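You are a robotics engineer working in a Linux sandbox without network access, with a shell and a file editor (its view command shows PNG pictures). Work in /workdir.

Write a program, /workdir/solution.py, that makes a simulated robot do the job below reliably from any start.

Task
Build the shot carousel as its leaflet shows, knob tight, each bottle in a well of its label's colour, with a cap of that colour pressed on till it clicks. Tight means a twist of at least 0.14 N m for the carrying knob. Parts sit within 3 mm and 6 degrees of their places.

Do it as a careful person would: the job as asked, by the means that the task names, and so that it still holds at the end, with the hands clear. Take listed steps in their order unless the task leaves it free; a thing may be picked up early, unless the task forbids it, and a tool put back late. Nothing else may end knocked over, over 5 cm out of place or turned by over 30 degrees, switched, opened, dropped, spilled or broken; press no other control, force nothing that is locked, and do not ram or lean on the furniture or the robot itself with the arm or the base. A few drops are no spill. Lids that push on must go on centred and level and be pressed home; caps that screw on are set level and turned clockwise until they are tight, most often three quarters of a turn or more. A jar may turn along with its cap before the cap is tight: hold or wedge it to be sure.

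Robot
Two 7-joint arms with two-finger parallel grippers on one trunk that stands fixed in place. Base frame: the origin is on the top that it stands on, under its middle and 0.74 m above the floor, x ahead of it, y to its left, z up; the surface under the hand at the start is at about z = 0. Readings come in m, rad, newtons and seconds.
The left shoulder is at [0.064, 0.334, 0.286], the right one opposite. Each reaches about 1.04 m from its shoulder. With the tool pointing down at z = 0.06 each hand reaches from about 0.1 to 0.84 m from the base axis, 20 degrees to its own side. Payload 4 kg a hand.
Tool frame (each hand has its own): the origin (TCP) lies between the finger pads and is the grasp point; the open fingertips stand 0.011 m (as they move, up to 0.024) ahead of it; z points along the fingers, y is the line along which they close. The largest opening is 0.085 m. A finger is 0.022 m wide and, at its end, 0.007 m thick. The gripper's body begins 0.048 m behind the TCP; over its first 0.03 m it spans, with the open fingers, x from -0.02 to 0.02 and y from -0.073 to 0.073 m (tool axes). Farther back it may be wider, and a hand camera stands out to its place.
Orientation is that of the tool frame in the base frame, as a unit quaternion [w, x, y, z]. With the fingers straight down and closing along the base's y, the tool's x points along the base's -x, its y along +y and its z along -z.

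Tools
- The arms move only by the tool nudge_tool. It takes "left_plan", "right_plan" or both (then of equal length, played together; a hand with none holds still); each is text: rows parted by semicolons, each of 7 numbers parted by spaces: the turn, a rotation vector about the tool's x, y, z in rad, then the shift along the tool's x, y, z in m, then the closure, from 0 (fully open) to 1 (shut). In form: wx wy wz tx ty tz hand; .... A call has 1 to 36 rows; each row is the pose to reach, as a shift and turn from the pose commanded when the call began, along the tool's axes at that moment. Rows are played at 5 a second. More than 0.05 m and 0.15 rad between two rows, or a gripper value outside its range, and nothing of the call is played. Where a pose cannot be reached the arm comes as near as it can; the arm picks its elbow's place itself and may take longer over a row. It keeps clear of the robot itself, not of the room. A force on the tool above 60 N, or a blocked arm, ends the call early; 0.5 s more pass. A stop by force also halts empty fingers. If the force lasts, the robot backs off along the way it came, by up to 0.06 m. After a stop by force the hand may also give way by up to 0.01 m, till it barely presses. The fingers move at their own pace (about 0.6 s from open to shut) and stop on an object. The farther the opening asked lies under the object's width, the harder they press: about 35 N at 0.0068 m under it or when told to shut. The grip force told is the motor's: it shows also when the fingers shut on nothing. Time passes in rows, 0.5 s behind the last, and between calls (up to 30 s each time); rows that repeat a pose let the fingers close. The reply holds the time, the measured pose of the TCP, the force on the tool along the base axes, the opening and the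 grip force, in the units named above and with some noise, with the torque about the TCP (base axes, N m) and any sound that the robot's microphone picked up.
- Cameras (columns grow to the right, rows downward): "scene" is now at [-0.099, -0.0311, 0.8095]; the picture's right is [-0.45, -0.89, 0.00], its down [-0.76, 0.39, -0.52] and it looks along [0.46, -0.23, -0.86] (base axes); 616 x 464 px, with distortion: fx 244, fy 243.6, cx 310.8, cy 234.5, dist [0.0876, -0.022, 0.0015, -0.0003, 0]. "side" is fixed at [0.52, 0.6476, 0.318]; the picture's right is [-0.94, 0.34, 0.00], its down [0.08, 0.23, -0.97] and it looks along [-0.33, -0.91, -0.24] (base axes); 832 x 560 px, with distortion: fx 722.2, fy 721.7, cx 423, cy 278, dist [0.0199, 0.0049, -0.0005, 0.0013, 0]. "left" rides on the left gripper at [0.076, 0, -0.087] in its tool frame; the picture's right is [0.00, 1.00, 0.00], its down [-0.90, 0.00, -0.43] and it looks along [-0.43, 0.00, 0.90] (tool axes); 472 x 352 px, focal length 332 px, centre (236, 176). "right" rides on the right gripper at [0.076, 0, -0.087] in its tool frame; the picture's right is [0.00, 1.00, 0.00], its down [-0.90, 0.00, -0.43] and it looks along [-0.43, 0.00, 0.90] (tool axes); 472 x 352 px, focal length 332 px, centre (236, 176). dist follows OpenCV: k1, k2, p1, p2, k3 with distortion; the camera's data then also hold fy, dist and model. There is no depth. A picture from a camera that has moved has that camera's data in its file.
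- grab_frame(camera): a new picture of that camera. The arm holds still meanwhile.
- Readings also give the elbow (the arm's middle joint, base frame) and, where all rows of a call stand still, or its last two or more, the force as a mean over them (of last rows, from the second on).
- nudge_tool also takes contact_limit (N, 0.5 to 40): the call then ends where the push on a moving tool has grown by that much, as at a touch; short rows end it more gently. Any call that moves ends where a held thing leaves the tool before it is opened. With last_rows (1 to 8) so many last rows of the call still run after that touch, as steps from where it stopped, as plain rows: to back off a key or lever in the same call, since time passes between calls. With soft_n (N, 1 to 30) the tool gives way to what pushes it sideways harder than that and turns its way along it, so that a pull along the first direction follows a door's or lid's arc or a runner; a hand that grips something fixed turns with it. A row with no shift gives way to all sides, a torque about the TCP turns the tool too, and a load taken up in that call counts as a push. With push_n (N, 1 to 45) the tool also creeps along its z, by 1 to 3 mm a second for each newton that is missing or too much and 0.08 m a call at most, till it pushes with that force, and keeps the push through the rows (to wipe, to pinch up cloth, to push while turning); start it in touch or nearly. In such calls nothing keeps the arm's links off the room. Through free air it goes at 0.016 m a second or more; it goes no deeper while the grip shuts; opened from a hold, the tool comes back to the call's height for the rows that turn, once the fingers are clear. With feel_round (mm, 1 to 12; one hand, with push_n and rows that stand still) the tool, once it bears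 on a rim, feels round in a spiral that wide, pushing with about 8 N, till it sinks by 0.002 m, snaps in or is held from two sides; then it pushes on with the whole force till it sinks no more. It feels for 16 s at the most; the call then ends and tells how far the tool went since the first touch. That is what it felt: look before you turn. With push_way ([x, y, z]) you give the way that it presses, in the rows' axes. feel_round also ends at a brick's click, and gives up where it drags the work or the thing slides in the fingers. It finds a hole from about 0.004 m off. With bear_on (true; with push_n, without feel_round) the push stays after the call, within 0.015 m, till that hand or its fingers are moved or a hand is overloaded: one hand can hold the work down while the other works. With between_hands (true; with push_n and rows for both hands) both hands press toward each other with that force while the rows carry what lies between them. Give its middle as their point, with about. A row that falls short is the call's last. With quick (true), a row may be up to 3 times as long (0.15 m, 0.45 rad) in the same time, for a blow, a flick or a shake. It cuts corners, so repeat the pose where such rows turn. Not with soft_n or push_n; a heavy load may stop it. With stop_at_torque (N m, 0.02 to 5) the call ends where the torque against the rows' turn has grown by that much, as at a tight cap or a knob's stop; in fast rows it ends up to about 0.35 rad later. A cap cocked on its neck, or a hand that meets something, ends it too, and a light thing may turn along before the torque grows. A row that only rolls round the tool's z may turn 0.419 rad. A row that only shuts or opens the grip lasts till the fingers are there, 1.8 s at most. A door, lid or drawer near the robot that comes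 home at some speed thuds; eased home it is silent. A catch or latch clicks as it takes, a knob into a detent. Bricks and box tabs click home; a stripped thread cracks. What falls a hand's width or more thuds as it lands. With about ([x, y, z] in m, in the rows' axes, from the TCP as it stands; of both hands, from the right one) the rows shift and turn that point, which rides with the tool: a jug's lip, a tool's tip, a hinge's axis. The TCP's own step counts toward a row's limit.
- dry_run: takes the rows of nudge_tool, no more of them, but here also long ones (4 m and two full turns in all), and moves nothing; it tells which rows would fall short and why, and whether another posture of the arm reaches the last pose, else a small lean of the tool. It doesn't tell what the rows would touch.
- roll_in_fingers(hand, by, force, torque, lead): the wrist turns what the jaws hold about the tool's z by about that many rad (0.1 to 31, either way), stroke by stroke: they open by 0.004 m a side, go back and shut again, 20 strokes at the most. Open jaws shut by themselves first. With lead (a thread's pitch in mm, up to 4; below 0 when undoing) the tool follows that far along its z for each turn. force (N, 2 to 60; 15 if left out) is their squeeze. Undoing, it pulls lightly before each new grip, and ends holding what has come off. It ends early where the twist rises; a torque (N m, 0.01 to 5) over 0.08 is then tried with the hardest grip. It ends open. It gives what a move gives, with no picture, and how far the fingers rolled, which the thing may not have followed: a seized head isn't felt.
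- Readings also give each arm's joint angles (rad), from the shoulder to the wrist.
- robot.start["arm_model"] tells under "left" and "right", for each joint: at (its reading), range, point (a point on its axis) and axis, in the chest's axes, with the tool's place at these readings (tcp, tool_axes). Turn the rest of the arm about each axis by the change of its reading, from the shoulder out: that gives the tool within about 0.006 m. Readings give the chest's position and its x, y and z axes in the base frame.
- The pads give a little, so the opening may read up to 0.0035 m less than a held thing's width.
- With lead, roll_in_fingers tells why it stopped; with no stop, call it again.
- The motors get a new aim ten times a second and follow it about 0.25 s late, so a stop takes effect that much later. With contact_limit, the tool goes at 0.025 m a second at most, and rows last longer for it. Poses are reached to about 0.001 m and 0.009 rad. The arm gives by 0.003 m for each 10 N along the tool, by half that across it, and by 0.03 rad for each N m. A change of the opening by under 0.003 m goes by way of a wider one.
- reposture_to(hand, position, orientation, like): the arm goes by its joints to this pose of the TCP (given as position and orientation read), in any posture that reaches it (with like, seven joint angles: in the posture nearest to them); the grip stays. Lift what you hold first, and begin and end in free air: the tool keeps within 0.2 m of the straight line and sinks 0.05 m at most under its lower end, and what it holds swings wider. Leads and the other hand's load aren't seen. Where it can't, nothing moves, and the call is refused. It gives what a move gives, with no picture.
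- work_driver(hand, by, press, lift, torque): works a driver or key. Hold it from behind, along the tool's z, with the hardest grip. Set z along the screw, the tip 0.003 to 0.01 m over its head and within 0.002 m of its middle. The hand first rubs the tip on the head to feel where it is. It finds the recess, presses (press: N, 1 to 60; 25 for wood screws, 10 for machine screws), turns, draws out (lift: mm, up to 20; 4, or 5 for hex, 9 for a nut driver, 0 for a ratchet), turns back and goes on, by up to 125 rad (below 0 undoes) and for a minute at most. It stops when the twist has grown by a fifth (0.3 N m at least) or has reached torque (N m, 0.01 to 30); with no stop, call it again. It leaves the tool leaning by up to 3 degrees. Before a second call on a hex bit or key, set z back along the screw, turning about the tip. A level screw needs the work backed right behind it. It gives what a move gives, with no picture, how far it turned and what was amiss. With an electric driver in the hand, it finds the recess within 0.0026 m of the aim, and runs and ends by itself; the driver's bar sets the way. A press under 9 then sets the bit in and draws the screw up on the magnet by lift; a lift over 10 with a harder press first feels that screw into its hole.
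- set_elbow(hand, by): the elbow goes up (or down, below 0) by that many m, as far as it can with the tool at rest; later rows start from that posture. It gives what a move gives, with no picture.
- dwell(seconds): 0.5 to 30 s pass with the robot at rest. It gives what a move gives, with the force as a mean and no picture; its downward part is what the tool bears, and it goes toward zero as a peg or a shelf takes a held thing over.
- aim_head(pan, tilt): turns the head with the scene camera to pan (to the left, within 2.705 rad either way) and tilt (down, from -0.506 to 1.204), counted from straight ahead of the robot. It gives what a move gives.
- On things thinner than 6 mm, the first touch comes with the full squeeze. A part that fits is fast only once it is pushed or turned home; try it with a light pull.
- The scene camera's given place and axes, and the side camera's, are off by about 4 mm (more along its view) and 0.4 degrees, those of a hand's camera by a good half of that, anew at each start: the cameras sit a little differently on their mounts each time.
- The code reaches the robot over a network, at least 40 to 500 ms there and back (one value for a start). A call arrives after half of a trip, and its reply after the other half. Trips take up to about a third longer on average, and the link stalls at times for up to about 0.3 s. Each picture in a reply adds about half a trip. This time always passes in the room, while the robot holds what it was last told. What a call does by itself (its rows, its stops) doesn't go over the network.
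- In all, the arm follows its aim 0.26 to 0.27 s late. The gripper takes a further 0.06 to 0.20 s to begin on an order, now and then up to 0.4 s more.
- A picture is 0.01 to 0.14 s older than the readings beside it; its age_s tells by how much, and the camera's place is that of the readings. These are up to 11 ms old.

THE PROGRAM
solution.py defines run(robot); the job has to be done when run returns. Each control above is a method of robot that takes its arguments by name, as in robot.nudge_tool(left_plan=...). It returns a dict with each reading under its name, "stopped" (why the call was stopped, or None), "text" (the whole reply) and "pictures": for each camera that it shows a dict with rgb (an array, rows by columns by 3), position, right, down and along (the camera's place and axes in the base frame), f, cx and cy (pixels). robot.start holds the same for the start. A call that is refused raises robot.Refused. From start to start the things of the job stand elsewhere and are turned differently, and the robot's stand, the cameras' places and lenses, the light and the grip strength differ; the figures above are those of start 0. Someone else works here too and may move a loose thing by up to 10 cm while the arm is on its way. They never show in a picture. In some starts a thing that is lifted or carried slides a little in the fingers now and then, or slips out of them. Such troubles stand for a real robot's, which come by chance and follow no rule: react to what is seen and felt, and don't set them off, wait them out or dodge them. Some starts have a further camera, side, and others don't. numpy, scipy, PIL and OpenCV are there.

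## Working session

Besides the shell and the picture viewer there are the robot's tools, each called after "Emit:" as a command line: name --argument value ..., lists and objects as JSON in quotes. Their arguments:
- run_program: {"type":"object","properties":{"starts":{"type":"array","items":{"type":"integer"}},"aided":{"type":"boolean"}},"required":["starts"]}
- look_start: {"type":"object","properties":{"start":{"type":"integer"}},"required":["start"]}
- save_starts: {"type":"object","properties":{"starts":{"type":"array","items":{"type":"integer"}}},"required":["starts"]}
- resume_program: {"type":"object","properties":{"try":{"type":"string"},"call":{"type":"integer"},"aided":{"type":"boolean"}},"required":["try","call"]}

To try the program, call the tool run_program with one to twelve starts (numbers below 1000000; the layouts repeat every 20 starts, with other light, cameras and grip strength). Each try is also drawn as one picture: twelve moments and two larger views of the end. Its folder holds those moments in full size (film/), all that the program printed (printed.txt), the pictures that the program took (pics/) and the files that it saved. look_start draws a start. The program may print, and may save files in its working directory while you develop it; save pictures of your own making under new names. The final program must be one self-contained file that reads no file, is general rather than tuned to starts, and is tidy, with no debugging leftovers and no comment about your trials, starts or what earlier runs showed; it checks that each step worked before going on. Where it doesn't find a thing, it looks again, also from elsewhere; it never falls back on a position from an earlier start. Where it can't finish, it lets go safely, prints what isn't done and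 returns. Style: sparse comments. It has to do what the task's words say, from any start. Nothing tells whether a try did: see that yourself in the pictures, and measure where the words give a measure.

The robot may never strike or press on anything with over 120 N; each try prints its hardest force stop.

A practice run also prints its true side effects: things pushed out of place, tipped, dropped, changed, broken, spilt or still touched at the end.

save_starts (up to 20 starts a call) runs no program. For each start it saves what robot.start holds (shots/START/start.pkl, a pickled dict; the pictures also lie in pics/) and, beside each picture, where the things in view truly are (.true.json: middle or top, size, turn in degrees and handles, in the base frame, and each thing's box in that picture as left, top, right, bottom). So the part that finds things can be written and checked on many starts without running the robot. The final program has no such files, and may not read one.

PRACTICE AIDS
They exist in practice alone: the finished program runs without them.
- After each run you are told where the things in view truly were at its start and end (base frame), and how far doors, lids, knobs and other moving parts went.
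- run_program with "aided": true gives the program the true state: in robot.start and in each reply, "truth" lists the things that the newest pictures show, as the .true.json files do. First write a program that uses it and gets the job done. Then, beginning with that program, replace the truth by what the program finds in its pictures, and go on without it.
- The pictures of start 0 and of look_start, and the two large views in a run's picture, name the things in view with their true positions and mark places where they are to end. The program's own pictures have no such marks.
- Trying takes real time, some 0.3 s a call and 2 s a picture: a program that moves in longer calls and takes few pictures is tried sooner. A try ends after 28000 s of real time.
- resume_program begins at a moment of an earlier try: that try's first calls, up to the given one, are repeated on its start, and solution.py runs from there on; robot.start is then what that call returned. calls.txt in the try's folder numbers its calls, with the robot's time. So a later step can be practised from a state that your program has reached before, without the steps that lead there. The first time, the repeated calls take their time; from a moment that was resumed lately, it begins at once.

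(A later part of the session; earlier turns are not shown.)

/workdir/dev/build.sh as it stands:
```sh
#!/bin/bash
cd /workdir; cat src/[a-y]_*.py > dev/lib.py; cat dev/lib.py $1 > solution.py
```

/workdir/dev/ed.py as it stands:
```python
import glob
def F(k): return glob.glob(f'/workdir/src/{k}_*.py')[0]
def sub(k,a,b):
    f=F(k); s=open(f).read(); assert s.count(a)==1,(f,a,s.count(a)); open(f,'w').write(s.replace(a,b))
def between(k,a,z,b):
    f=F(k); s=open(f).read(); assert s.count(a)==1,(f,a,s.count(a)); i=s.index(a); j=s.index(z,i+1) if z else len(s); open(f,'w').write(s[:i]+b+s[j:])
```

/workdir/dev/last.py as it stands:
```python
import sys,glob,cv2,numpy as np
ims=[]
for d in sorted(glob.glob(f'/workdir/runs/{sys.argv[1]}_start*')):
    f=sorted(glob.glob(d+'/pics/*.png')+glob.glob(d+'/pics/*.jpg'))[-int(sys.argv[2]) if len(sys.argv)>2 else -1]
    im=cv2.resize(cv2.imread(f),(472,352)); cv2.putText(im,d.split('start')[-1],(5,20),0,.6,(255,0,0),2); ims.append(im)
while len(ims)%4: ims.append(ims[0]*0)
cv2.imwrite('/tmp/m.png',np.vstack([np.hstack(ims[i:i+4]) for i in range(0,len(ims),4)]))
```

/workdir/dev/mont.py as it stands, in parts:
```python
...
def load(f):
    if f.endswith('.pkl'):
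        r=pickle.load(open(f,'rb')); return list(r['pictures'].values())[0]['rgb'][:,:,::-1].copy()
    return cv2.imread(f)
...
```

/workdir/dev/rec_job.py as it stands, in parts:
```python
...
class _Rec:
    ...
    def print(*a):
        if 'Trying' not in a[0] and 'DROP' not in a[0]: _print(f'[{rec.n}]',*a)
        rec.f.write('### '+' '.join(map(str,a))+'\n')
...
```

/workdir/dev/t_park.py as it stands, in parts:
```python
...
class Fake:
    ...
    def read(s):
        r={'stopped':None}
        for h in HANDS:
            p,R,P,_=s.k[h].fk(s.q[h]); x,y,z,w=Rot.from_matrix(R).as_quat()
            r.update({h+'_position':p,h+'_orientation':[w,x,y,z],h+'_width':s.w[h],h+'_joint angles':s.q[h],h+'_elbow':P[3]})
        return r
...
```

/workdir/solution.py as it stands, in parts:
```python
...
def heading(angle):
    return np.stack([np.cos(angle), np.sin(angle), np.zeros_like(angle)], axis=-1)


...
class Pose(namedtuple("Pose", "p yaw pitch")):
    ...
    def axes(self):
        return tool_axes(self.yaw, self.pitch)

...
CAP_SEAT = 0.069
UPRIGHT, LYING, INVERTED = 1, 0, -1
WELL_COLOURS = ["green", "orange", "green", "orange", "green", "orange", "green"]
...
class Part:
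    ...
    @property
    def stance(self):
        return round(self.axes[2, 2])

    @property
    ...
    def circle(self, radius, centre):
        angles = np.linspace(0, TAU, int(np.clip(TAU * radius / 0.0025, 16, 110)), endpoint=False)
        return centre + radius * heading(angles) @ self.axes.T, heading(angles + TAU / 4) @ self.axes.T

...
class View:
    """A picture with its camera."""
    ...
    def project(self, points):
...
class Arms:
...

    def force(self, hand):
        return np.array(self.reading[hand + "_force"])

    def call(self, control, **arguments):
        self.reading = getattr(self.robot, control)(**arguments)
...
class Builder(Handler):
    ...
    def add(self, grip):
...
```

```bash
cd /workdir && python3 - <<'E'
import ast,re
s=open('solution.py').read(); t=ast.parse(s)
names=set()
for n in ast.walk(t):
    if isinstance(n,(ast.FunctionDef,ast.ClassDef)): names.add(n.name)
    if isinstance(n,ast.Name) and isinstance(n.ctx,ast.Store): names.add(n.id)
    if isinstance(n,ast.Attribute) and isinstance(n.ctx,ast.Store): names.add(n.attr)
    if isinstance(n,ast.alias): names.add(n.asname or n.name)
loads={n.id for n in ast.walk(t) if isinstance(n,ast.Name) and isinstance(n.ctx,ast.Load)}
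attrs={n.attr for n in ast.walk(t) if isinstance(n,ast.Attribute) and isinstance(n.ctx,ast.Load)}
print('unused',[n for n in names if n not in loads|attrs])
for c in [n for n in t.body if isinstance(n,ast.ClassDef)]:
    for f in c.body:
        if isinstance(f,ast.FunctionDef) and f.name not in attrs: print('method',c.name,f.name)
print(max(map(len,s.splitlines())), len(s.splitlines()))
print(re.findall(r'open\(|pickle|truth|import os|sleep',s))
E
grep -n '#' solution.py
```

```text
unused ['INVERTED', '_', 'run']
method Arms force
146 1892
[]
22:OVER_SPINDLE = 0.1055  # lowest TCP with the palm clear of the spindle's tip
23:# Convex pieces of a finger, as sections: distance behind the tip, half width, inner and outer face.
100:# ---------------------------------------------------------------- the kit
103:# Least and greatest lightness, hue and saturation, counted from the table's.
303:# ---------------------------------------------------------------- seeing
661:# ---------------------------------------------------------------- reach and clearance
833:# ---------------------------------------------------------------- motion
1049:# ---------------------------------------------------------------- what stands where
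1335:# ---------------------------------------------------------------- choosing grips
1518:# ---------------------------------------------------------------- handling
1702:# ---------------------------------------------------------------- the job
```

```bash
cd /workdir && PYTHONPATH=dev python3 - <<'E'
from ed import *
sub('e','''    def force(self, hand):
        return np.array(self.reading[hand + "_force"])

''','')
sub('b','UPRIGHT, LYING, INVERTED = 1, 0, -1','UPRIGHT, LYING = 1, 0')
sub('b','''    def stance(self):
''','''    def stance(self):
        """UPRIGHT, LYING or, upside down, -1."""
''')
E
dev/build.sh; diff <(cat /tmp/src029/[a-y]_*.py) solution.py; python3 -c "import solution; print(solution.run)"; tail -16 solution.py; md5sum solution.py; cp solution.py /tmp/final_candidate.py
```

```text
176c176
< UPRIGHT, LYING, INVERTED = 1, 0, -1
---
> UPRIGHT, LYING = 1, 0
197a198
>         """UPRIGHT, LYING or, upside down, -1."""
878,880d878
< 
<     def force(self, hand):
<         return np.array(self.reading[hand + "_force"])
<function run at 0x7f6cc8768f40>
            except (Trouble, self.robot.Refused) as trouble:
                print(f"While getting clear: {trouble}.")


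def run(robot):
    builder = Builder(robot)
    try:
        builder.measure_room()
        while builder.not_done():
            builder.advance()
    except (Trouble, Impasse, robot.Refused) as trouble:
        print(f"Stopping: {trouble}.")
    if builder.space.room:
        builder.finish()
    left = builder.not_done()
    print(f"Not done: {'; '.join(left)}." if left else "The carousel is built.")
28fb0215dca883720ad2ff3f06a38a72  solution.py
```

Emit:
run_program --starts '[110,111,112,113,114,115,116,117,118,119]'

```text
start 110: the program ran to its end; ended at 979 s after 566 calls; force stops 0; side effects: none; picture: runs/031_start110/film.png
truly, at the start (base frame, m): carousel foot middle [0.325, 0.038, 0.075], turned -88.0 degrees; bearing ring middle [0.434, 0.236, 0.006], turned -1.0 degrees; day turntable middle [0.263, 0.275, 0.027], turned -79.0 degrees; ginger shot bottle middle [0.333, -0.383, 0.042], turned -12.0 degrees; turmeric shot bottle middle [0.129, -0.178, 0.042], turned 83.0 degrees; ginger shot bottle middle [0.556, -0.206, 0.042], turned 90.0 degrees; turmeric shot bottle middle [0.382, -0.309, 0.042], turned -8.0 degrees; ginger shot bottle middle [0.447, -0.088, 0.042], turned -98.0 degrees; turmeric shot bottle middle [0.287, -0.09, 0.042], turned 175.0 degrees; ginger shot bottle middle [0.505, -0.063, 0.042], turned 167.0 degrees; column sleeve middle [0.444, 0.095, 0.025], turned 98.0 degrees; green shot cap middle [0.046, -0.177, 0.009], turned 169.0 degrees; orange shot cap middle [0.208, -0.039, 0.009], turned 13.0 degrees; green shot cap middle [0.355, -0.087, 0.009], turned -129.0 degrees; orange shot cap middle [0.445, -0.156, 0.009], turned 98.0 degrees; green shot cap middle [0.241, -0.153, 0.009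], turned 26.0 degrees
truly, at the end (base frame, m): carousel foot middle [0.325, 0.038, 0.075], turned -88.0 degrees; bearing ring middle [0.324, 0.038, 0.026], turned -47.0 degrees; day turntable middle [0.325, 0.038, 0.059], turned -92.0 degrees; ginger shot bottle middle [0.262, 0.039, 0.08], turned -13.0 degrees; turmeric shot bottle middle [0.287, 0.088, 0.08], turned 97.0 degrees; ginger shot bottle middle [0.38, 0.007, 0.08], turned 90.0 degrees; turmeric shot bottle middle [0.335, -0.024, 0.08], turned 67.0 degrees; ginger shot bottle middle [0.284, -0.011, 0.08], turned -98.0 degrees; turmeric shot bottle middle [0.381, 0.062, 0.08], turned -140.0 degrees; ginger shot bottle middle [0.34, 0.099, 0.08], turned -162.0 degrees; column sleeve middle [0.325, 0.038, 0.111], turned 118.0 degrees; green shot cap middle [0.34, 0.099, 0.116], turned 168.0 degrees; orange shot cap middle [0.287, 0.088, 0.116], turned 58.0 degrees; green shot cap middle [0.38, 0.007, 0.116], turned -103.0 degrees; orange shot cap middle [0.335, -0.024, 0.116], turned 84.0 degrees; green shot cap middle [0.262, 0.039, 0.116], turned 40.0 degrees
The carousel is built.

start 111: the program ran to its end; ended at 1121 s after 579 calls; force stops 0; side effects: none; picture: runs/031_start111/film.png
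truly, at the start (base frame, m): carousel foot middle [0.34, 0.06, 0.075], turned -90.0 degrees; bearing ring middle [0.471, 0.112, 0.006], turned 42.0 degrees; day turntable middle [0.326, 0.287, 0.027], turned -93.0 degrees; ginger shot bottle middle [0.259, -0.233, 0.042], turned -114.0 degrees; turmeric shot bottle middle [0.37, -0.074, 0.042], turned 14.0 degrees; ginger shot bottle middle [0.086, 0.03, 0.042], turned -108.0 degrees; turmeric shot bottle middle [0.183, -0.272, 0.042], turned -2.0 degrees; ginger shot bottle middle [0.344, -0.175, 0.042], turned 86.0 degrees; turmeric shot bottle middle [0.142, -0.055, 0.042], turned 101.0 degrees; ginger shot bottle middle [0.561, -0.195, 0.042], turned -62.0 degrees; column sleeve middle [0.146, 0.098, 0.025], turned -153.0 degrees; green shot cap middle [0.453, -0.099, 0.009], turned 45.0 degrees; orange shot cap middle [0.17, -0.147, 0.009], turned 159.0 degrees; green shot cap middle [0.462, -0.246, 0.009], turned -153.0 degrees; orange shot cap middle [0.152, -0.328, 0.009], turned -3.0 degrees; green shot cap middle [0.216, -0.04, 0.009], turned -151.0 degrees
truly, at the end (base frame, m): carousel foot middle [0.34, 0.06, 0.075], turned -90.0 degrees; bearing ring middle [0.34, 0.06, 0.026], turned 9.0 degrees; day turntable middle [0.34, 0.06, 0.059], turned -142.0 degrees; ginger shot bottle middle [0.302, 0.11, 0.08], turned -116.0 degrees; turmeric shot bottle middle [0.299, 0.012, 0.08], turned -2.0 degrees; ginger shot bottle middle [0.277, 0.06, 0.08], turned -127.0 degrees; turmeric shot bottle middle [0.356, 0.121, 0.08], turned 40.0 degrees; ginger shot bottle middle [0.352, -0.003, 0.08], turned 96.0 degrees; turmeric shot bottle middle [0.396, 0.031, 0.08], turned 67.0 degrees; ginger shot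 bottle middle [0.398, 0.087, 0.08], turned -81.0 degrees; column sleeve middle [0.34, 0.06, 0.111], turned 174.0 degrees; green shot cap middle [0.352, -0.003, 0.116], turned 26.0 degrees; orange shot cap middle [0.396, 0.031, 0.116], turned -160.0 degrees; green shot cap middle [0.398, 0.087, 0.116], turned -111.0 degrees; orange shot cap middle [0.356, 0.121, 0.116], turned 146.0 degrees; green shot cap middle [0.277, 0.06, 0.116], turned -155.0 degrees
The carousel is built.

start 112: the program ran to its end; ended at 1103 s after 587 calls; force stops 0; side effects: none; picture: runs/031_start112/film.png
truly, at the start (base frame, m): carousel foot middle [0.328, 0.063, 0.075], turned -89.0 degrees; bearing ring middle [0.497, 0.032, 0.006], turned 173.0 degrees; day turntable middle [0.32, 0.279, 0.027], turned 81.0 degrees; ginger shot bottle middle [0.06, -0.122, 0.042], turned -74.0 degrees; turmeric shot bottle middle [0.175, -0.095, 0.042], turned 157.0 degrees; ginger shot bottle middle [0.181, -0.303, 0.042], turned -81.0 degrees; turmeric shot bottle middle [0.297, -0.057, 0.042], turned 40.0 degrees; ginger shot bottle middle [0.508, -0.18, 0.042], turned 163.0 degrees; turmeric shot bottle middle [0.267, -0.226, 0.042], turned -67.0 degrees; ginger shot bottle middle [0.33, -0.146, 0.042], turned -29.0 degrees; column sleeve middle [0.506, 0.218, 0.025], turned -64.0 degrees; green shot cap middle [0.371, -0.278, 0.009], turned 69.0 degrees; orange shot cap middle [0.18, -0.233, 0.009], turned 59.0 degrees; green shot cap middle [0.207, -0.035, 0.009], turned -43.0 degrees; orange shot cap middle [0.335, -0.216, 0.009], turned -40.0 degrees; green shot cap middle [0.442, -0.112, 0.009], turned -115.0 degrees
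truly, at the end (base frame, m): carousel foot middle [0.329, 0.063, 0.075], turned -89.0 degrees; bearing ring middle [0.329, 0.063, 0.026], turned 161.0 degrees; day turntable middle [0.329, 0.062, 0.059], turned 38.0 degrees; ginger shot bottle middle [0.272, 0.035, 0.08], turned -28.0 degrees; turmeric shot bottle middle [0.272, 0.091, 0.08], turned -157.0 degrees; ginger shot bottle middle [0.369, 0.013, 0.08], turned -156.0 degrees; turmeric shot bottle middle [0.314, 0.002, 0.08], turned 25.0 degrees; ginger shot bottle middle [0.314, 0.125, 0.08], turned -120.0 degrees; turmeric shot bottle middle [0.368, 0.112, 0.08], turned -8.0 degrees; ginger shot bottle middle [0.392, 0.062, 0.08], turned -28.0 degrees; column sleeve middle [0.329, 0.062, 0.111], turned -93.0 degrees; green shot cap middle [0.272, 0.035, 0.116], turned 128.0 degrees; orange shot cap middle [0.272, 0.091, 0.116], turned 44.0 degrees; green shot cap middle [0.314, 0.125, 0.116], turned -43.0 degrees; orange shot cap middle [0.368, 0.112, 0.116], turned 63.0 degrees; green shot cap middle [0.392, 0.062, 0.116], turned -86.0 degrees
The carousel is built.

start 113: the program ran to its end; ended at 1096 s after 572 calls; force stops 0; side effects: none; picture: runs/031_start113/film.png
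truly, at the start (base frame, m): carousel foot middle [0.325, -0.003, 0.075], turned -89.0 degrees; bearing ring middle [0.475, 0.135, 0.006], turned -90.0 degrees; day turntable middle [0.317, 0.236, 0.027], turned -95.0 degrees; ginger shot bottle middle [0.508, -0.252, 0.042], turned 151.0 degrees; turmeric shot bottle middle [0.452, -0.051, 0.042], turned 40.0 degrees; ginger shot bottle middle [0.303, -0.287, 0.042], turned 89.0 degrees; turmeric shot bottle middle [0.253, -0.175, 0.042], turned -89.0 degrees; ginger shot bottle middle [0.164, -0.019, 0.042], turned 19.0 degrees; turmeric shot bottle middle [0.341, -0.162, 0.042], turned -9.0 degrees; ginger shot bottle middle [0.427, -0.227, 0.042], turned 115.0 degrees; column sleeve middle [0.206, 0.041, 0.025], turned -125.0 degrees; green shot cap middle [0.104, -0.122, 0.009], turned -92.0 degrees; orange shot cap middle [0.243, -0.33, 0.009], turned -4.0 degrees; green shot cap middle [0.344, -0.342, 0.009], turned 70.0 degrees; orange shot cap middle [0.4, -0.161, 0.009], turned 123.0 degrees; green shot cap middle [0.159, -0.242, 0.009], turned 6.0 degrees
truly, at the end (base frame, m): carousel foot middle [0.326, -0.004, 0.075], turned -89.0 degrees; bearing ring middle [0.325, -0.004, 0.026], turned -121.0 degrees; day turntable middle [0.325, -0.004, 0.059], turned -143.0 degrees; ginger shot bottle middle [0.338, -0.065, 0.08], turned -137.0 degrees; turmeric shot bottle middle [0.284, -0.051, 0.08], turned -6.0 degrees; ginger shot bottle middle [0.288, 0.046, 0.08], turned 162.0 degrees; turmeric shot bottle middle [0.341, 0.057, 0.08], turned -45.0 degrees; ginger shot bottle middle [0.262, -0.002, 0.08], turned 31.0 degrees; turmeric shot bottle middle [0.382, -0.033, 0.08], turned -24.0 degrees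; ginger shot bottle middle [0.382, 0.023, 0.08], turned 142.0 degrees; column sleeve middle [0.325, -0.004, 0.111], turned -41.0 degrees; green shot cap middle [0.262, -0.002, 0.116], turned -49.0 degrees; orange shot cap middle [0.382, -0.033, 0.116], turned 25.0 degrees; green shot cap middle [0.382, 0.023, 0.116], turned 37.0 degrees; orange shot cap middle [0.284, -0.051, 0.116], turned 152.0 degrees; green shot cap middle [0.288, 0.046, 0.116], turned 18.0 degrees
The carousel is built.

start 114: the program ran to its end; ended at 1187 s after 573 calls; force stops 0; side effects: none; picture: runs/031_start114/film.png
truly, at the start (base frame, m): carousel foot middle [0.297, 0.098, 0.075], turned -91.0 degrees; bearing ring middle [0.444, 0.278, 0.006], turned -111.0 degrees; day turntable middle [0.235, 0.339, 0.027], turned -3.0 degrees; ginger shot bottle middle [0.182, -0.033, 0.042], turned 53.0 degrees; turmeric shot bottle middle [0.289, -0.021, 0.042], turned 100.0 degrees; ginger shot bottle middle [0.227, -0.286, 0.042], turned 161.0 degrees; turmeric shot bottle middle [0.207, -0.105, 0.042], turned -13.0 degrees; ginger shot bottle middle [0.412, -0.079, 0.042], turned 86.0 degrees; turmeric shot bottle middle [0.355, -0.287, 0.042], turned -4.0 degrees; ginger shot bottle middle [0.152, -0.31, 0.042], turned -154.0 degrees; column sleeve middle [0.453, 0.138, 0.025], turned 139.0 degrees; green shot cap middle [0.125, -0.228, 0.009], turned -72.0 degrees; orange shot cap middle [0.079, -0.065, 0.009], turned -83.0 degrees; green shot cap middle [0.163, 0.061, 0.009], turned 162.0 degrees; orange shot cap middle [0.132, -0.152, 0.009], turned 149.0 degrees; green shot cap middle [0.453, 0.021, 0.009], turned 107.0 degrees
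truly, at the end (base frame, m): carousel foot middle [0.297, 0.098, 0.075], turned -91.0 degrees; bearing ring middle [0.297, 0.099, 0.026], turned -159.0 degrees; day turntable middle [0.298, 0.098, 0.059], turned -16.0 degrees; ginger shot bottle middle [0.281, 0.038, 0.08], turned 39.0 degrees; turmeric shot bottle middle [0.361, 0.096, 0.08], turned 131.0 degrees; ginger shot bottle middle [0.335, 0.046, 0.08], turned 12.0 degrees; turmeric shot bottle middle [0.239, 0.074, 0.08], turned -72.0 degrees; ginger shot bottle middle [0.339, 0.146, 0.08], turned 102.0 degrees; turmeric shot bottle middle [0.287, 0.159, 0.08], turned 88.0 degrees; ginger shot bottle middle [0.244, 0.128, 0.08], turned -18.0 degrees; column sleeve middle [0.298, 0.098, 0.111], turned 164.0 degrees; green shot cap middle [0.335, 0.046, 0.116], turned -132.0 degrees; orange shot cap middle [0.287, 0.159, 0.116], turned -3.0 degrees; green shot cap middle [0.244, 0.128, 0.116], turned 119.0 degrees; orange shot cap middle [0.361, 0.096, 0.116], turned -164.0 degrees; green shot cap middle [0.339, 0.146, 0.116], turned 122.0 degrees
The carousel is built.

start 115: the program ran to its end; ended at 975 s after 575 calls; force stops 0; side effects: none; picture: runs/031_start115/film.png
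truly, at the start (base frame, m): carousel foot middle [0.34, -0.34, 0.075], turned -90.0 degrees; bearing ring middle [0.49, -0.296, 0.006], turned -109.0 degrees; day turntable middle [0.305, -0.116, 0.027], turned 8.0 degrees; ginger shot bottle middle [0.255, -0.61, 0.042], turned 85.0 degrees; turmeric shot bottle middle [0.457, -0.538, 0.042], turned 79.0 degrees; ginger shot bottle middle [0.493, -0.609, 0.042], turned -122.0 degrees; turmeric shot bottle middle [0.117, -0.482, 0.042], turned 122.0 degrees; ginger shot bottle middle [0.198, -0.371, 0.042], turned 69.0 degrees; turmeric shot bottle middle [0.183, -0.579, 0.042], turned 60.0 degrees; ginger shot bottle middle [0.28, -0.706, 0.042], turned 175.0 degrees; column sleeve middle [0.473, -0.369, 0.025], turned 29.0 degrees; green shot cap middle [0.239, -0.455, 0.009], turned -145.0 degrees; orange shot cap middle [0.433, -0.644, 0.009], turned -81.0 degrees; green shot cap middle [0.329, -0.626, 0.009], turned -44.0 degrees; orange shot cap middle [0.175, -0.498, 0.009], turned -171.0 degrees; green shot cap middle [0.092, -0.623, 0.009], turned -12.0 degrees
truly, at the end (base frame, m): carousel foot middle [0.34, -0.34, 0.075], turned -90.0 degrees; bearing ring middle [0.341, -0.339, 0.026], turned -118.0 degrees; day turntable middle [0.34, -0.34, 0.059], turned -35.0 degrees; ginger shot bottle middle [0.305, -0.391, 0.08], turned 132.0 degrees; turmeric shot bottle middle [0.398, -0.363, 0.08], turned 35.0 degrees; ginger shot bottle middle [0.395, -0.31, 0.08], turned -91.0 degrees; turmeric shot bottle middle [0.277, -0.344, 0.08], turned 95.0 degrees; ginger shot bottle middle [0.296, -0.294, 0.08], turned -173.0 degrees; turmeric shot bottle middle [0.351, -0.278, 0.08], turned 76.0 degrees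; ginger shot bottle middle [0.358, -0.401, 0.08], turned 162.0 degrees; column sleeve middle [0.34, -0.34, 0.111], turned 29.0 degrees; green shot cap middle [0.296, -0.294, 0.116], turned -104.0 degrees; orange shot cap middle [0.277, -0.344, 0.116], turned -17.0 degrees; green shot cap middle [0.358, -0.401, 0.116], turned -14.0 degrees; orange shot cap middle [0.351, -0.278, 0.116], turned -80.0 degrees; green shot cap middle [0.395, -0.31, 0.116], turned 33.0 degrees
The carousel is built.

start 116: the program ran to its end; ended at 1046 s after 575 calls; force stops 0; side effects: none; picture: runs/031_start116/film.png
truly, at the start (base frame, m): carousel foot middle [0.29, 0.113, 0.075], turned 93.0 degrees; bearing ring middle [0.428, 0.228, 0.006], turned -89.0 degrees; day turntable middle [0.267, 0.327, 0.027], turned -98.0 degrees; ginger shot bottle middle [0.42, 0.096, 0.042], turned -32.0 degrees; turmeric shot bottle middle [0.288, -0.217, 0.042], turned -21.0 degrees; ginger shot bottle middle [0.038, -0.242, 0.042], turned -70.0 degrees; turmeric shot bottle middle [0.36, -0.271, 0.042], turned 0.0 degrees; ginger shot bottle middle [0.302, -0.056, 0.042], turned -97.0 degrees; turmeric shot bottle middle [0.4, -0.126, 0.042], turned -62.0 degrees; ginger shot bottle middle [0.396, -0.186, 0.042], turned 96.0 degrees; column sleeve middle [0.43, 0.002, 0.025], turned -85.0 degrees; green shot cap middle [0.076, 0.07, 0.009], turned -103.0 degrees; orange shot cap middle [0.556, -0.091, 0.009], turned 55.0 degrees; green shot cap middle [0.152, -0.063, 0.009], turned 109.0 degrees; orange shot cap middle [0.155, -0.159, 0.009], turned 109.0 degrees; green shot cap middle [0.119, 0.148, 0.009], turned -94.0 degrees
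truly, at the end (base frame, m): carousel foot middle [0.29, 0.112, 0.075], turned 92.0 degrees; bearing ring middle [0.291, 0.112, 0.026], turned -166.0 degrees; day turntable middle [0.29, 0.112, 0.059], turned -113.0 degrees; ginger shot bottle middle [0.328, 0.164, 0.08], turned -15.0 degrees; turmeric shot bottle middle [0.353, 0.114, 0.08], turned -20.0 degrees; ginger shot bottle middle [0.232, 0.136, 0.08], turned 36.0 degrees; turmeric shot bottle middle [0.278, 0.049, 0.08], turned 45.0 degrees; ginger shot bottle middle [0.331, 0.064, 0.08], turned -111.0 degrees; turmeric shot bottle middle [0.274, 0.173, 0.08], turned -77.0 degrees; ginger shot bottle middle [0.234, 0.083, 0.08], turned 112.0 degrees; column sleeve middle [0.29, 0.112, 0.111], turned -69.0 degrees; green shot cap middle [0.331, 0.064, 0.116], turned 137.0 degrees; orange shot cap middle [0.353, 0.114, 0.116], turned 117.0 degrees; green shot cap middle [0.232, 0.136, 0.116], turned 140.0 degrees; orange shot cap middle [0.274, 0.173, 0.116], turned 153.0 degrees; green shot cap middle [0.234, 0.083, 0.116], turned -108.0 degrees
Trying again: something stands too near the knob.
Trying again: something stands too near the knob.
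The carousel is built.

start 117: the program ran to its end; ended at 1087 s after 573 calls; force stops 0; side effects: none; picture: runs/031_start117/film.png
truly, at the start (base frame, m): carousel foot middle [0.312, -0.033, 0.075], turned -94.0 degrees; bearing ring middle [0.467, -0.101, 0.006], turned 170.0 degrees; day turntable middle [0.342, 0.2, 0.027], turned -88.0 degrees; ginger shot bottle middle [0.362, -0.29, 0.042], turned -165.0 degrees; turmeric shot bottle middle [0.183, -0.143, 0.042], turned -108.0 degrees; ginger shot bottle middle [0.436, -0.358, 0.042], turned 12.0 degrees; turmeric shot bottle middle [0.271, -0.308, 0.042], turned -24.0 degrees; ginger shot bottle middle [0.164, 0.02, 0.042], turned 82.0 degrees; turmeric shot bottle middle [0.43, 0.033, 0.042], turned 102.0 degrees; ginger shot bottle middle [0.485, -0.3, 0.042], turned -81.0 degrees; column sleeve middle [0.49, 0.187, 0.025], turned 130.0 degrees; green shot cap middle [0.117, -0.143, 0.009], turned 110.0 degrees; orange shot cap middle [0.174, -0.35, 0.009], turned -116.0 degrees; green shot cap middle [0.365, -0.351, 0.009], turned 18.0 degrees; orange shot cap middle [0.377, -0.417, 0.009], turned -164.0 degrees; green shot cap middle [0.099, -0.422, 0.009], turned -139.0 degrees
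truly, at the end (base frame, m): carousel foot middle [0.312, -0.033, 0.075], turned -94.0 degrees; bearing ring middle [0.312, -0.033, 0.026], turned 149.0 degrees; day turntable middle [0.311, -0.033, 0.059], turned -120.0 degrees; ginger shot bottle middle [0.355, 0.014, 0.08], turned -136.0 degrees; turmeric shot bottle middle [0.293, -0.094, 0.08], turned -111.0 degrees; ginger shot bottle middle [0.252, -0.055, 0.08], turned 10.0 degrees; turmeric shot bottle middle [0.373, -0.037, 0.08], turned 80.0 degrees; ginger shot bottle middle [0.256, -0.002, 0.08], turned 81.0 degrees; turmeric shot bottle middle [0.303, 0.03, 0.08], turned 146.0 degrees; ginger shot bottle middle [0.348, -0.085, 0.08], turned -8.0 degrees; column sleeve middle [0.311, -0.033, 0.111], turned 80.0 degrees; green shot cap middle [0.256, -0.002, 0.116], turned 136.0 degrees; orange shot cap middle [0.373, -0.037, 0.116], turned -12.0 degrees; green shot cap middle [0.348, -0.085, 0.116], turned 61.0 degrees; orange shot cap middle [0.303, 0.03, 0.116], turned -45.0 degrees; green shot cap middle [0.355, 0.014, 0.116], turned -64.0 degrees
The carousel is built.

start 118: the program ran to its end; ended at 1004 s after 526 calls; force stops 0; side effects: none; picture: runs/031_start118/film.png
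truly, at the start (base frame, m): carousel foot middle [0.359, -0.153, 0.075], turned -84.0 degrees; bearing ring middle [0.495, 0.001, 0.006], turned -96.0 degrees; day turntable middle [0.301, 0.077, 0.027], turned -102.0 degrees; ginger shot bottle middle [0.284, -0.467, 0.042], turned -176.0 degrees; turmeric shot bottle middle [0.191, -0.416, 0.042], turned -135.0 degrees; ginger shot bottle middle [0.182, -0.164, 0.042], turned 130.0 degrees; turmeric shot bottle middle [0.391, -0.295, 0.042], turned 55.0 degrees; ginger shot bottle middle [0.484, -0.306, 0.042], turned -169.0 degrees; turmeric shot bottle middle [0.199, -0.228, 0.042], turned 114.0 degrees; ginger shot bottle middle [0.093, -0.473, 0.042], turned 11.0 degrees; column sleeve middle [0.482, -0.078, 0.025], turned -155.0 degrees; green shot cap middle [0.32, -0.357, 0.009], turned 48.0 degrees; orange shot cap middle [0.416, -0.407, 0.009], turned -141.0 degrees; green shot cap middle [0.066, -0.19, 0.009], turned -161.0 degrees; orange shot cap middle [0.555, -0.507, 0.009], turned 101.0 degrees; green shot cap middle [0.183, -0.084, 0.009], turned -159.0 degrees
truly, at the end (base frame, m): carousel foot middle [0.359, -0.153, 0.075], turned -84.0 degrees; bearing ring middle [0.359, -0.153, 0.026], turned -99.0 degrees; day turntable middle [0.359, -0.153, 0.059], turned -130.0 degrees; ginger shot bottle middle [0.298, -0.166, 0.08], turned -146.0 degrees; turmeric shot bottle middle [0.42, -0.17, 0.08], turned -58.0 degrees; ginger shot bottle middle [0.31, -0.113, 0.08], turned 86.0 degrees; turmeric shot bottle middle [0.329, -0.21, 0.08], turned 101.0 degrees; ginger shot bottle middle [0.408, -0.116, 0.08], turned -152.0 degrees; turmeric shot bottle middle [0.361, -0.09, 0.08], turned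 146.0 degrees; ginger shot bottle middle [0.383, -0.212, 0.08], turned 42.0 degrees; column sleeve middle [0.359, -0.153, 0.111], turned -150.0 degrees; green shot cap middle [0.383, -0.212, 0.116], turned 93.0 degrees; orange shot cap middle [0.42, -0.17, 0.116], turned -95.0 degrees; green shot cap middle [0.408, -0.116, 0.116], turned 170.0 degrees; orange shot cap middle [0.361, -0.09, 0.116], turned -138.0 degrees; green shot cap middle [0.31, -0.113, 0.116], turned -142.0 degrees
Trying again: the ginger bottle is not where it was.
The carousel is built.

start 119: the program ran to its end; ended at 1074 s after 575 calls; force stops 0; side effects: none; picture: runs/031_start119/film.png
truly, at the start (base frame, m): carousel foot middle [0.285, 0.121, 0.075], turned -92.0 degrees; bearing ring middle [0.448, 0.243, 0.006], turned -86.0 degrees; day turntable middle [0.231, 0.357, 0.027], turned -90.0 degrees; ginger shot bottle middle [0.293, -0.082, 0.042], turned 104.0 degrees; turmeric shot bottle middle [0.44, 0.043, 0.042], turned -21.0 degrees; ginger shot bottle middle [0.172, 0.16, 0.042], turned -97.0 degrees; turmeric shot bottle middle [0.147, -0.307, 0.042], turned -133.0 degrees; ginger shot bottle middle [0.264, -0.323, 0.042], turned -64.0 degrees; turmeric shot bottle middle [0.314, -0.159, 0.042], turned -117.0 degrees; ginger shot bottle middle [0.19, -0.048, 0.042], turned 26.0 degrees; column sleeve middle [0.438, 0.115, 0.025], turned -109.0 degrees; green shot cap middle [0.383, -0.209, 0.009], turned -179.0 degrees; orange shot cap middle [0.191, -0.211, 0.009], turned -159.0 degrees; green shot cap middle [0.135, -0.135, 0.009], turned -149.0 degrees; orange shot cap middle [0.254, -0.001, 0.009], turned 79.0 degrees; green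 shot cap middle [0.48, -0.18, 0.009], turned 179.0 degrees
truly, at the end (base frame, m): carousel foot middle [0.308, 0.18, 0.075], turned -94.0 degrees; bearing ring middle [0.308, 0.18, 0.026], turned -4.0 degrees; day turntable middle [0.308, 0.18, 0.059], turned -107.0 degrees; ginger shot bottle middle [0.355, 0.138, 0.08], turned 164.0 degrees; turmeric shot bottle middle [0.304, 0.117, 0.08], turned 38.0 degrees; ginger shot bottle middle [0.257, 0.144, 0.08], turned -97.0 degrees; turmeric shot bottle middle [0.371, 0.188, 0.08], turned -118.0 degrees; ginger shot bottle middle [0.248, 0.198, 0.08], turned 11.0 degrees; turmeric shot bottle middle [0.286, 0.239, 0.08], turned -104.0 degrees; ginger shot bottle middle [0.34, 0.236, 0.08], turned 25.0 degrees; column sleeve middle [0.308, 0.18, 0.111], turned -147.0 degrees; green shot cap middle [0.34, 0.236, 0.116], turned -133.0 degrees; orange shot cap middle [0.371, 0.188, 0.116], turned -56.0 degrees; green shot cap middle [0.355, 0.138, 0.116], turned -105.0 degrees; orange shot cap middle [0.304, 0.117, 0.116], turned 94.0 degrees; green shot cap middle [0.257, 0.144, 0.116], turned -135.0 degrees
The carousel is built.
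```

```bash
cd /workdir; python3 dev/last.py 031; cp /tmp/m.png /tmp/last031.png; ls runs/031_start119/pics | grep png | head -50 | tr '\n' ' '; ls runs/031_start119/film; cmp solution.py runs/031_start119/solution.py && echo same
```

```text
000_left.png 000_right.png 000_scene.png 000_side.png 001_scene.png 010_scene.png 014_left.png 019_left.png 024_left.png 032_right.png 038_right.png 043_right.png 048_right.png 054_right.png 059_right.png 064_right.png 069_right.png 075_right.png 084_left.png 089_left.png 094_left.png 100_left.png 111_left.png 115_left.png 125_left.png 133_right.png 147_right.png 155_right.png 160_right.png 168_right.png 180_right.png 184_right.png 194_right.png 205_right.png 211_right.png 299_right.png 304_right.png 308_right.png 317_right.png 325_right.png 329_right.png 339_right.png 345_right.png 350_right.png 359_right.png 365_right.png 370_right.png 377_right.png 385_right.png 390_right.png 00_0s.png
01_30s.png
02_62s.png
03_118s.png
04_180s.png
05_251s.png
06_355s.png
07_493s.png
08_640s.png
09_794s.png
10_929s.png
11_1074s.png
same
```

View /tmp/last031.png

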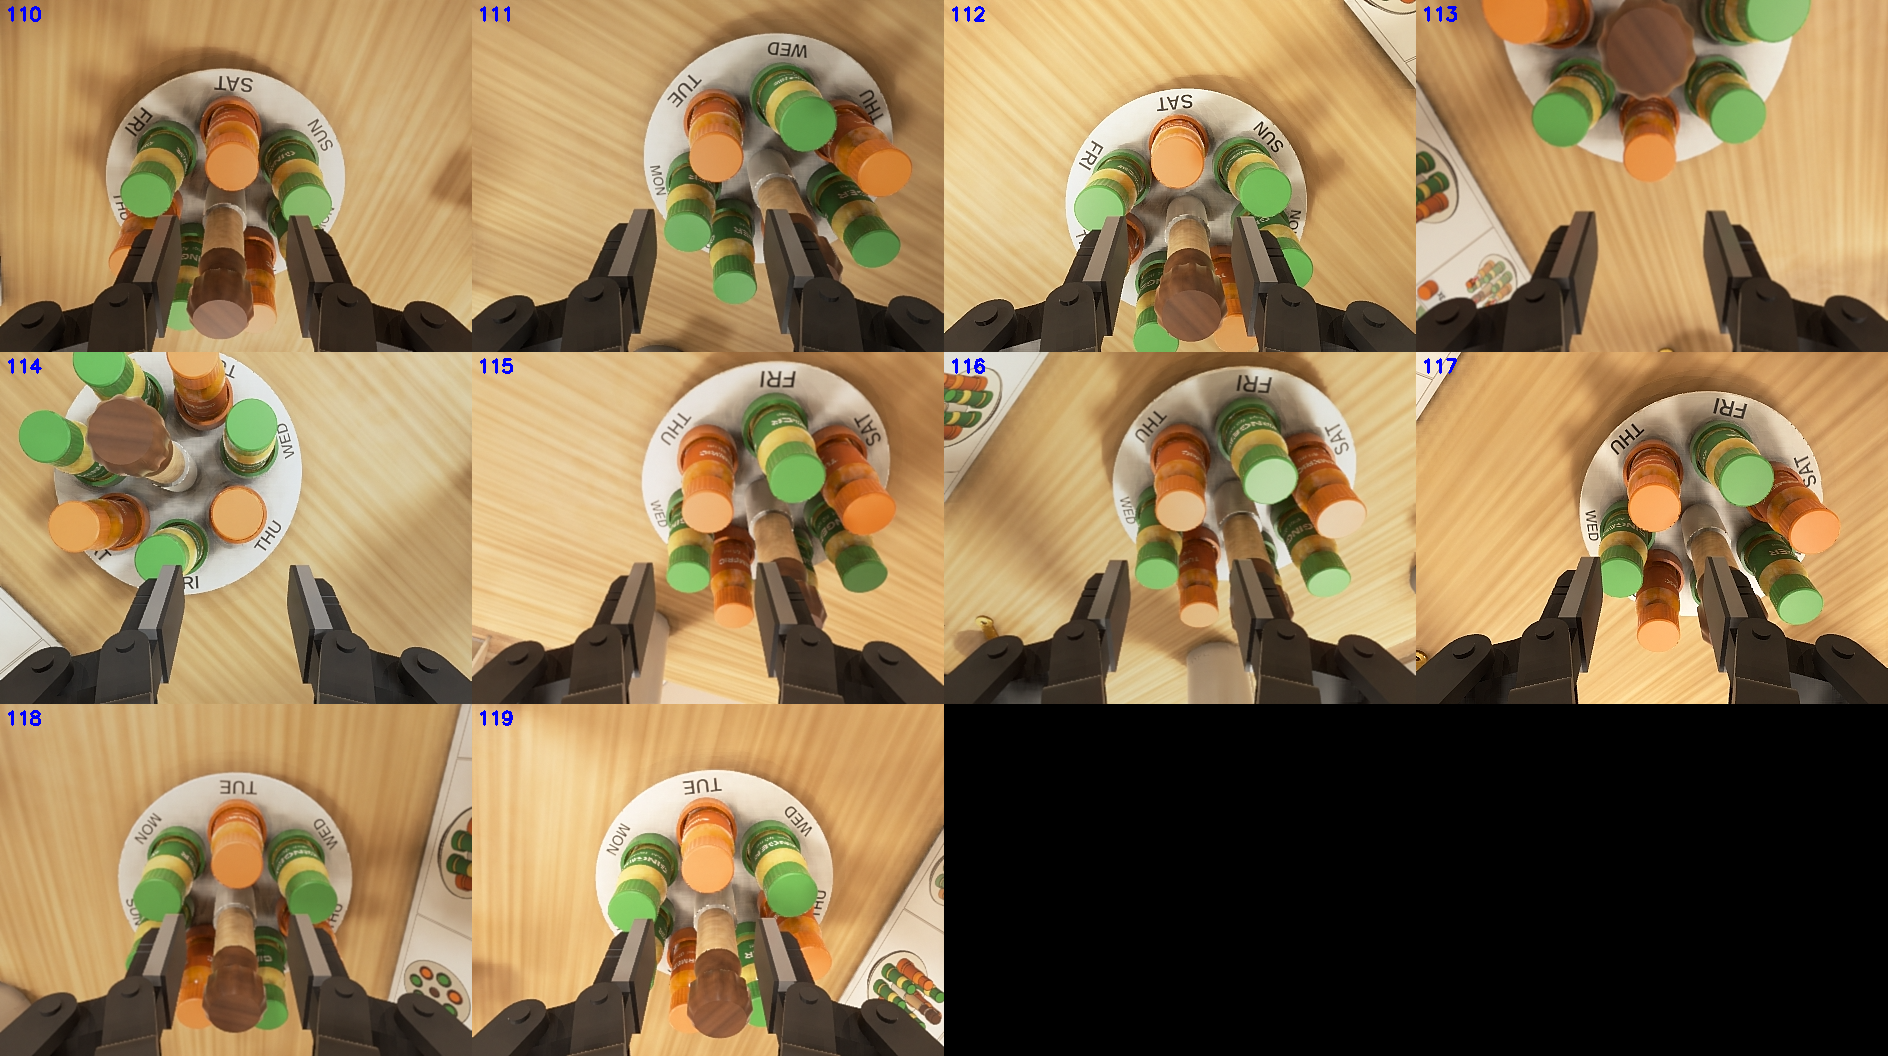

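View /workdir/runs/031_start119/film.png

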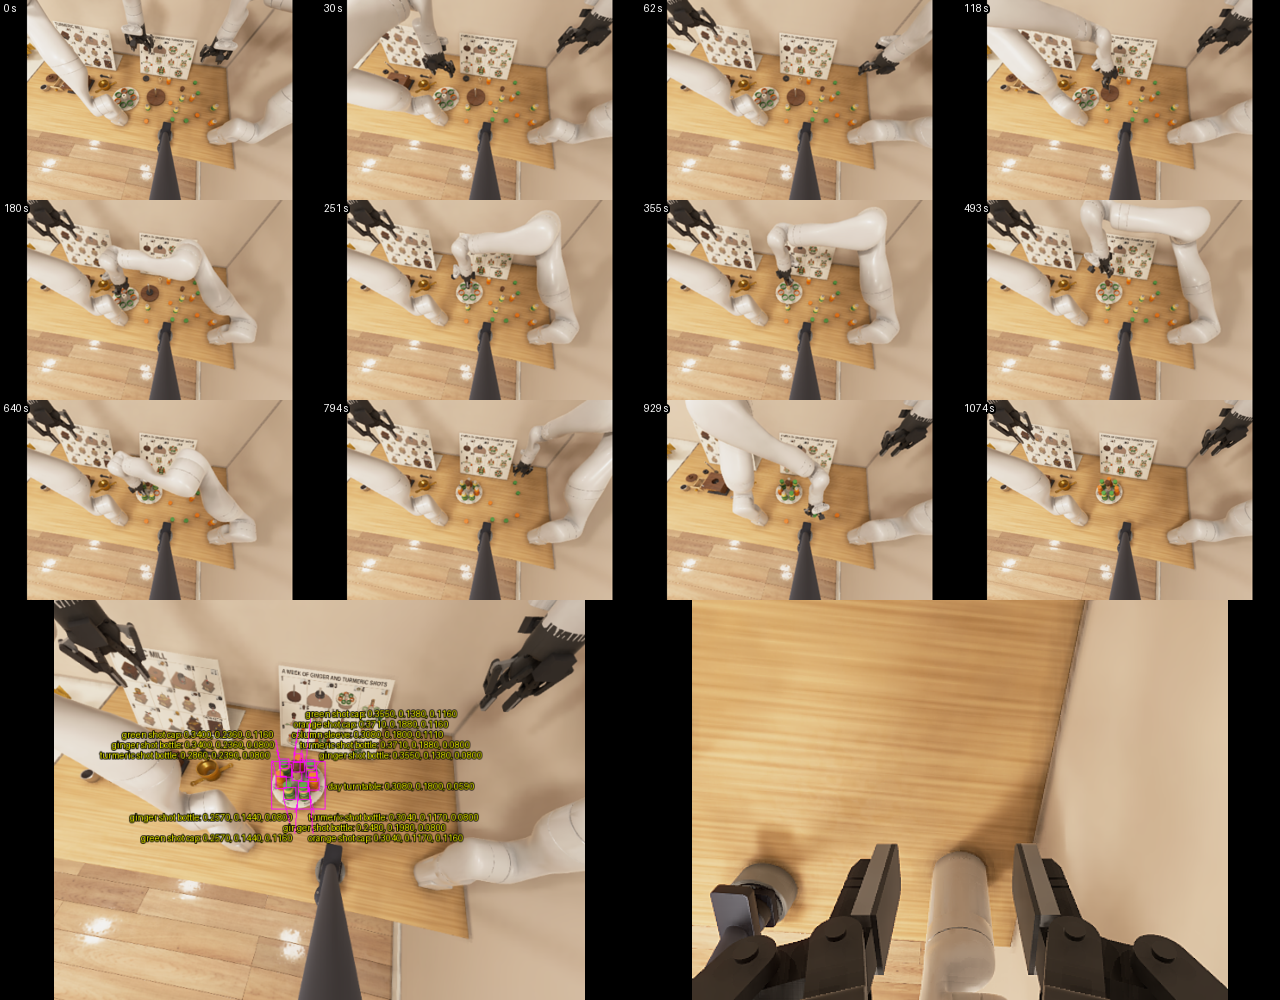

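```bash
cd /workdir && python3 - <<'E'
import json,glob,numpy as np,cv2
import solution as L
ims=[]
for f in sorted(glob.glob('runs/031_start119/pics/*.json')):
    n=int(f.split('/')[-1][:3])
    if not 60<=n<=100 or 'true' in f: continue
    c=json.load(open(f)); im=cv2.imread(f[:-4]+'png'); c['rgb']=im[:,:,::-1]
    v=L.View(c)
    R=v.axes.T@np.array([[0,1,0],[-.9,0,-.43],[-.43,0,.9]]); tcp=v.eye-R@L.CAMERA_AT
    print(f.split('/')[-1],tcp.round(3))
    for p,col in (((.285,.121),(255,0,0)),((.308,.18),(0,0,255))):
        for q in v.project(np.array([*p,.015])+.075*L.heading(np.linspace(0,6.28,60))): cv2.circle(im,tuple(q.round().astype(int)),1,col,-1)
    cv2.putText(im,f.split('/')[-1][:-5],(5,20),0,.6,(255,0,0),2); ims.append(im)
while len(ims)%4: ims.append(ims[0]*0)
cv2.imwrite('/tmp/m.png',cv2.resize(np.vstack([np.hstack(ims[i:i+4]) for i in range(0,len(ims),4)]),None,fx=.75,fy=.75))
E
python3 - <<'E'
import glob,cv2,numpy as np
ims=[]
for d in sorted(glob.glob('/workdir/runs/031_start*')):
    im=cv2.imread(sorted(glob.glob(d+'/film/*.png'))[-1]); h,w=im.shape[:2]
    im=cv2.resize(im[int(.15*h):int(.75*h),int(.22*w):int(.82*w)],(472,352),interpolation=cv2.INTER_CUBIC); cv2.putText(im,d[-3:],(5,20),0,.6,(255,0,0),2); ims.append(im)
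while len(ims)%4: ims.append(ims[0]*0)
cv2.imwrite('/tmp/ends.png',np.vstack([np.hstack(ims[i:i+4]) for i in range(0,len(ims),4)]))
E
```

```text
064_right.json [ 0.4   -0.1    0.195]
069_right.json [ 0.413 -0.066  0.195]
075_right.json [ 0.372 -0.065  0.196]
084_left.json [0.261 0.117 0.194]
089_left.json [0.301 0.105 0.193]
094_left.json [0.291 0.145 0.194]
100_left.json [0.448 0.244 0.111]
```

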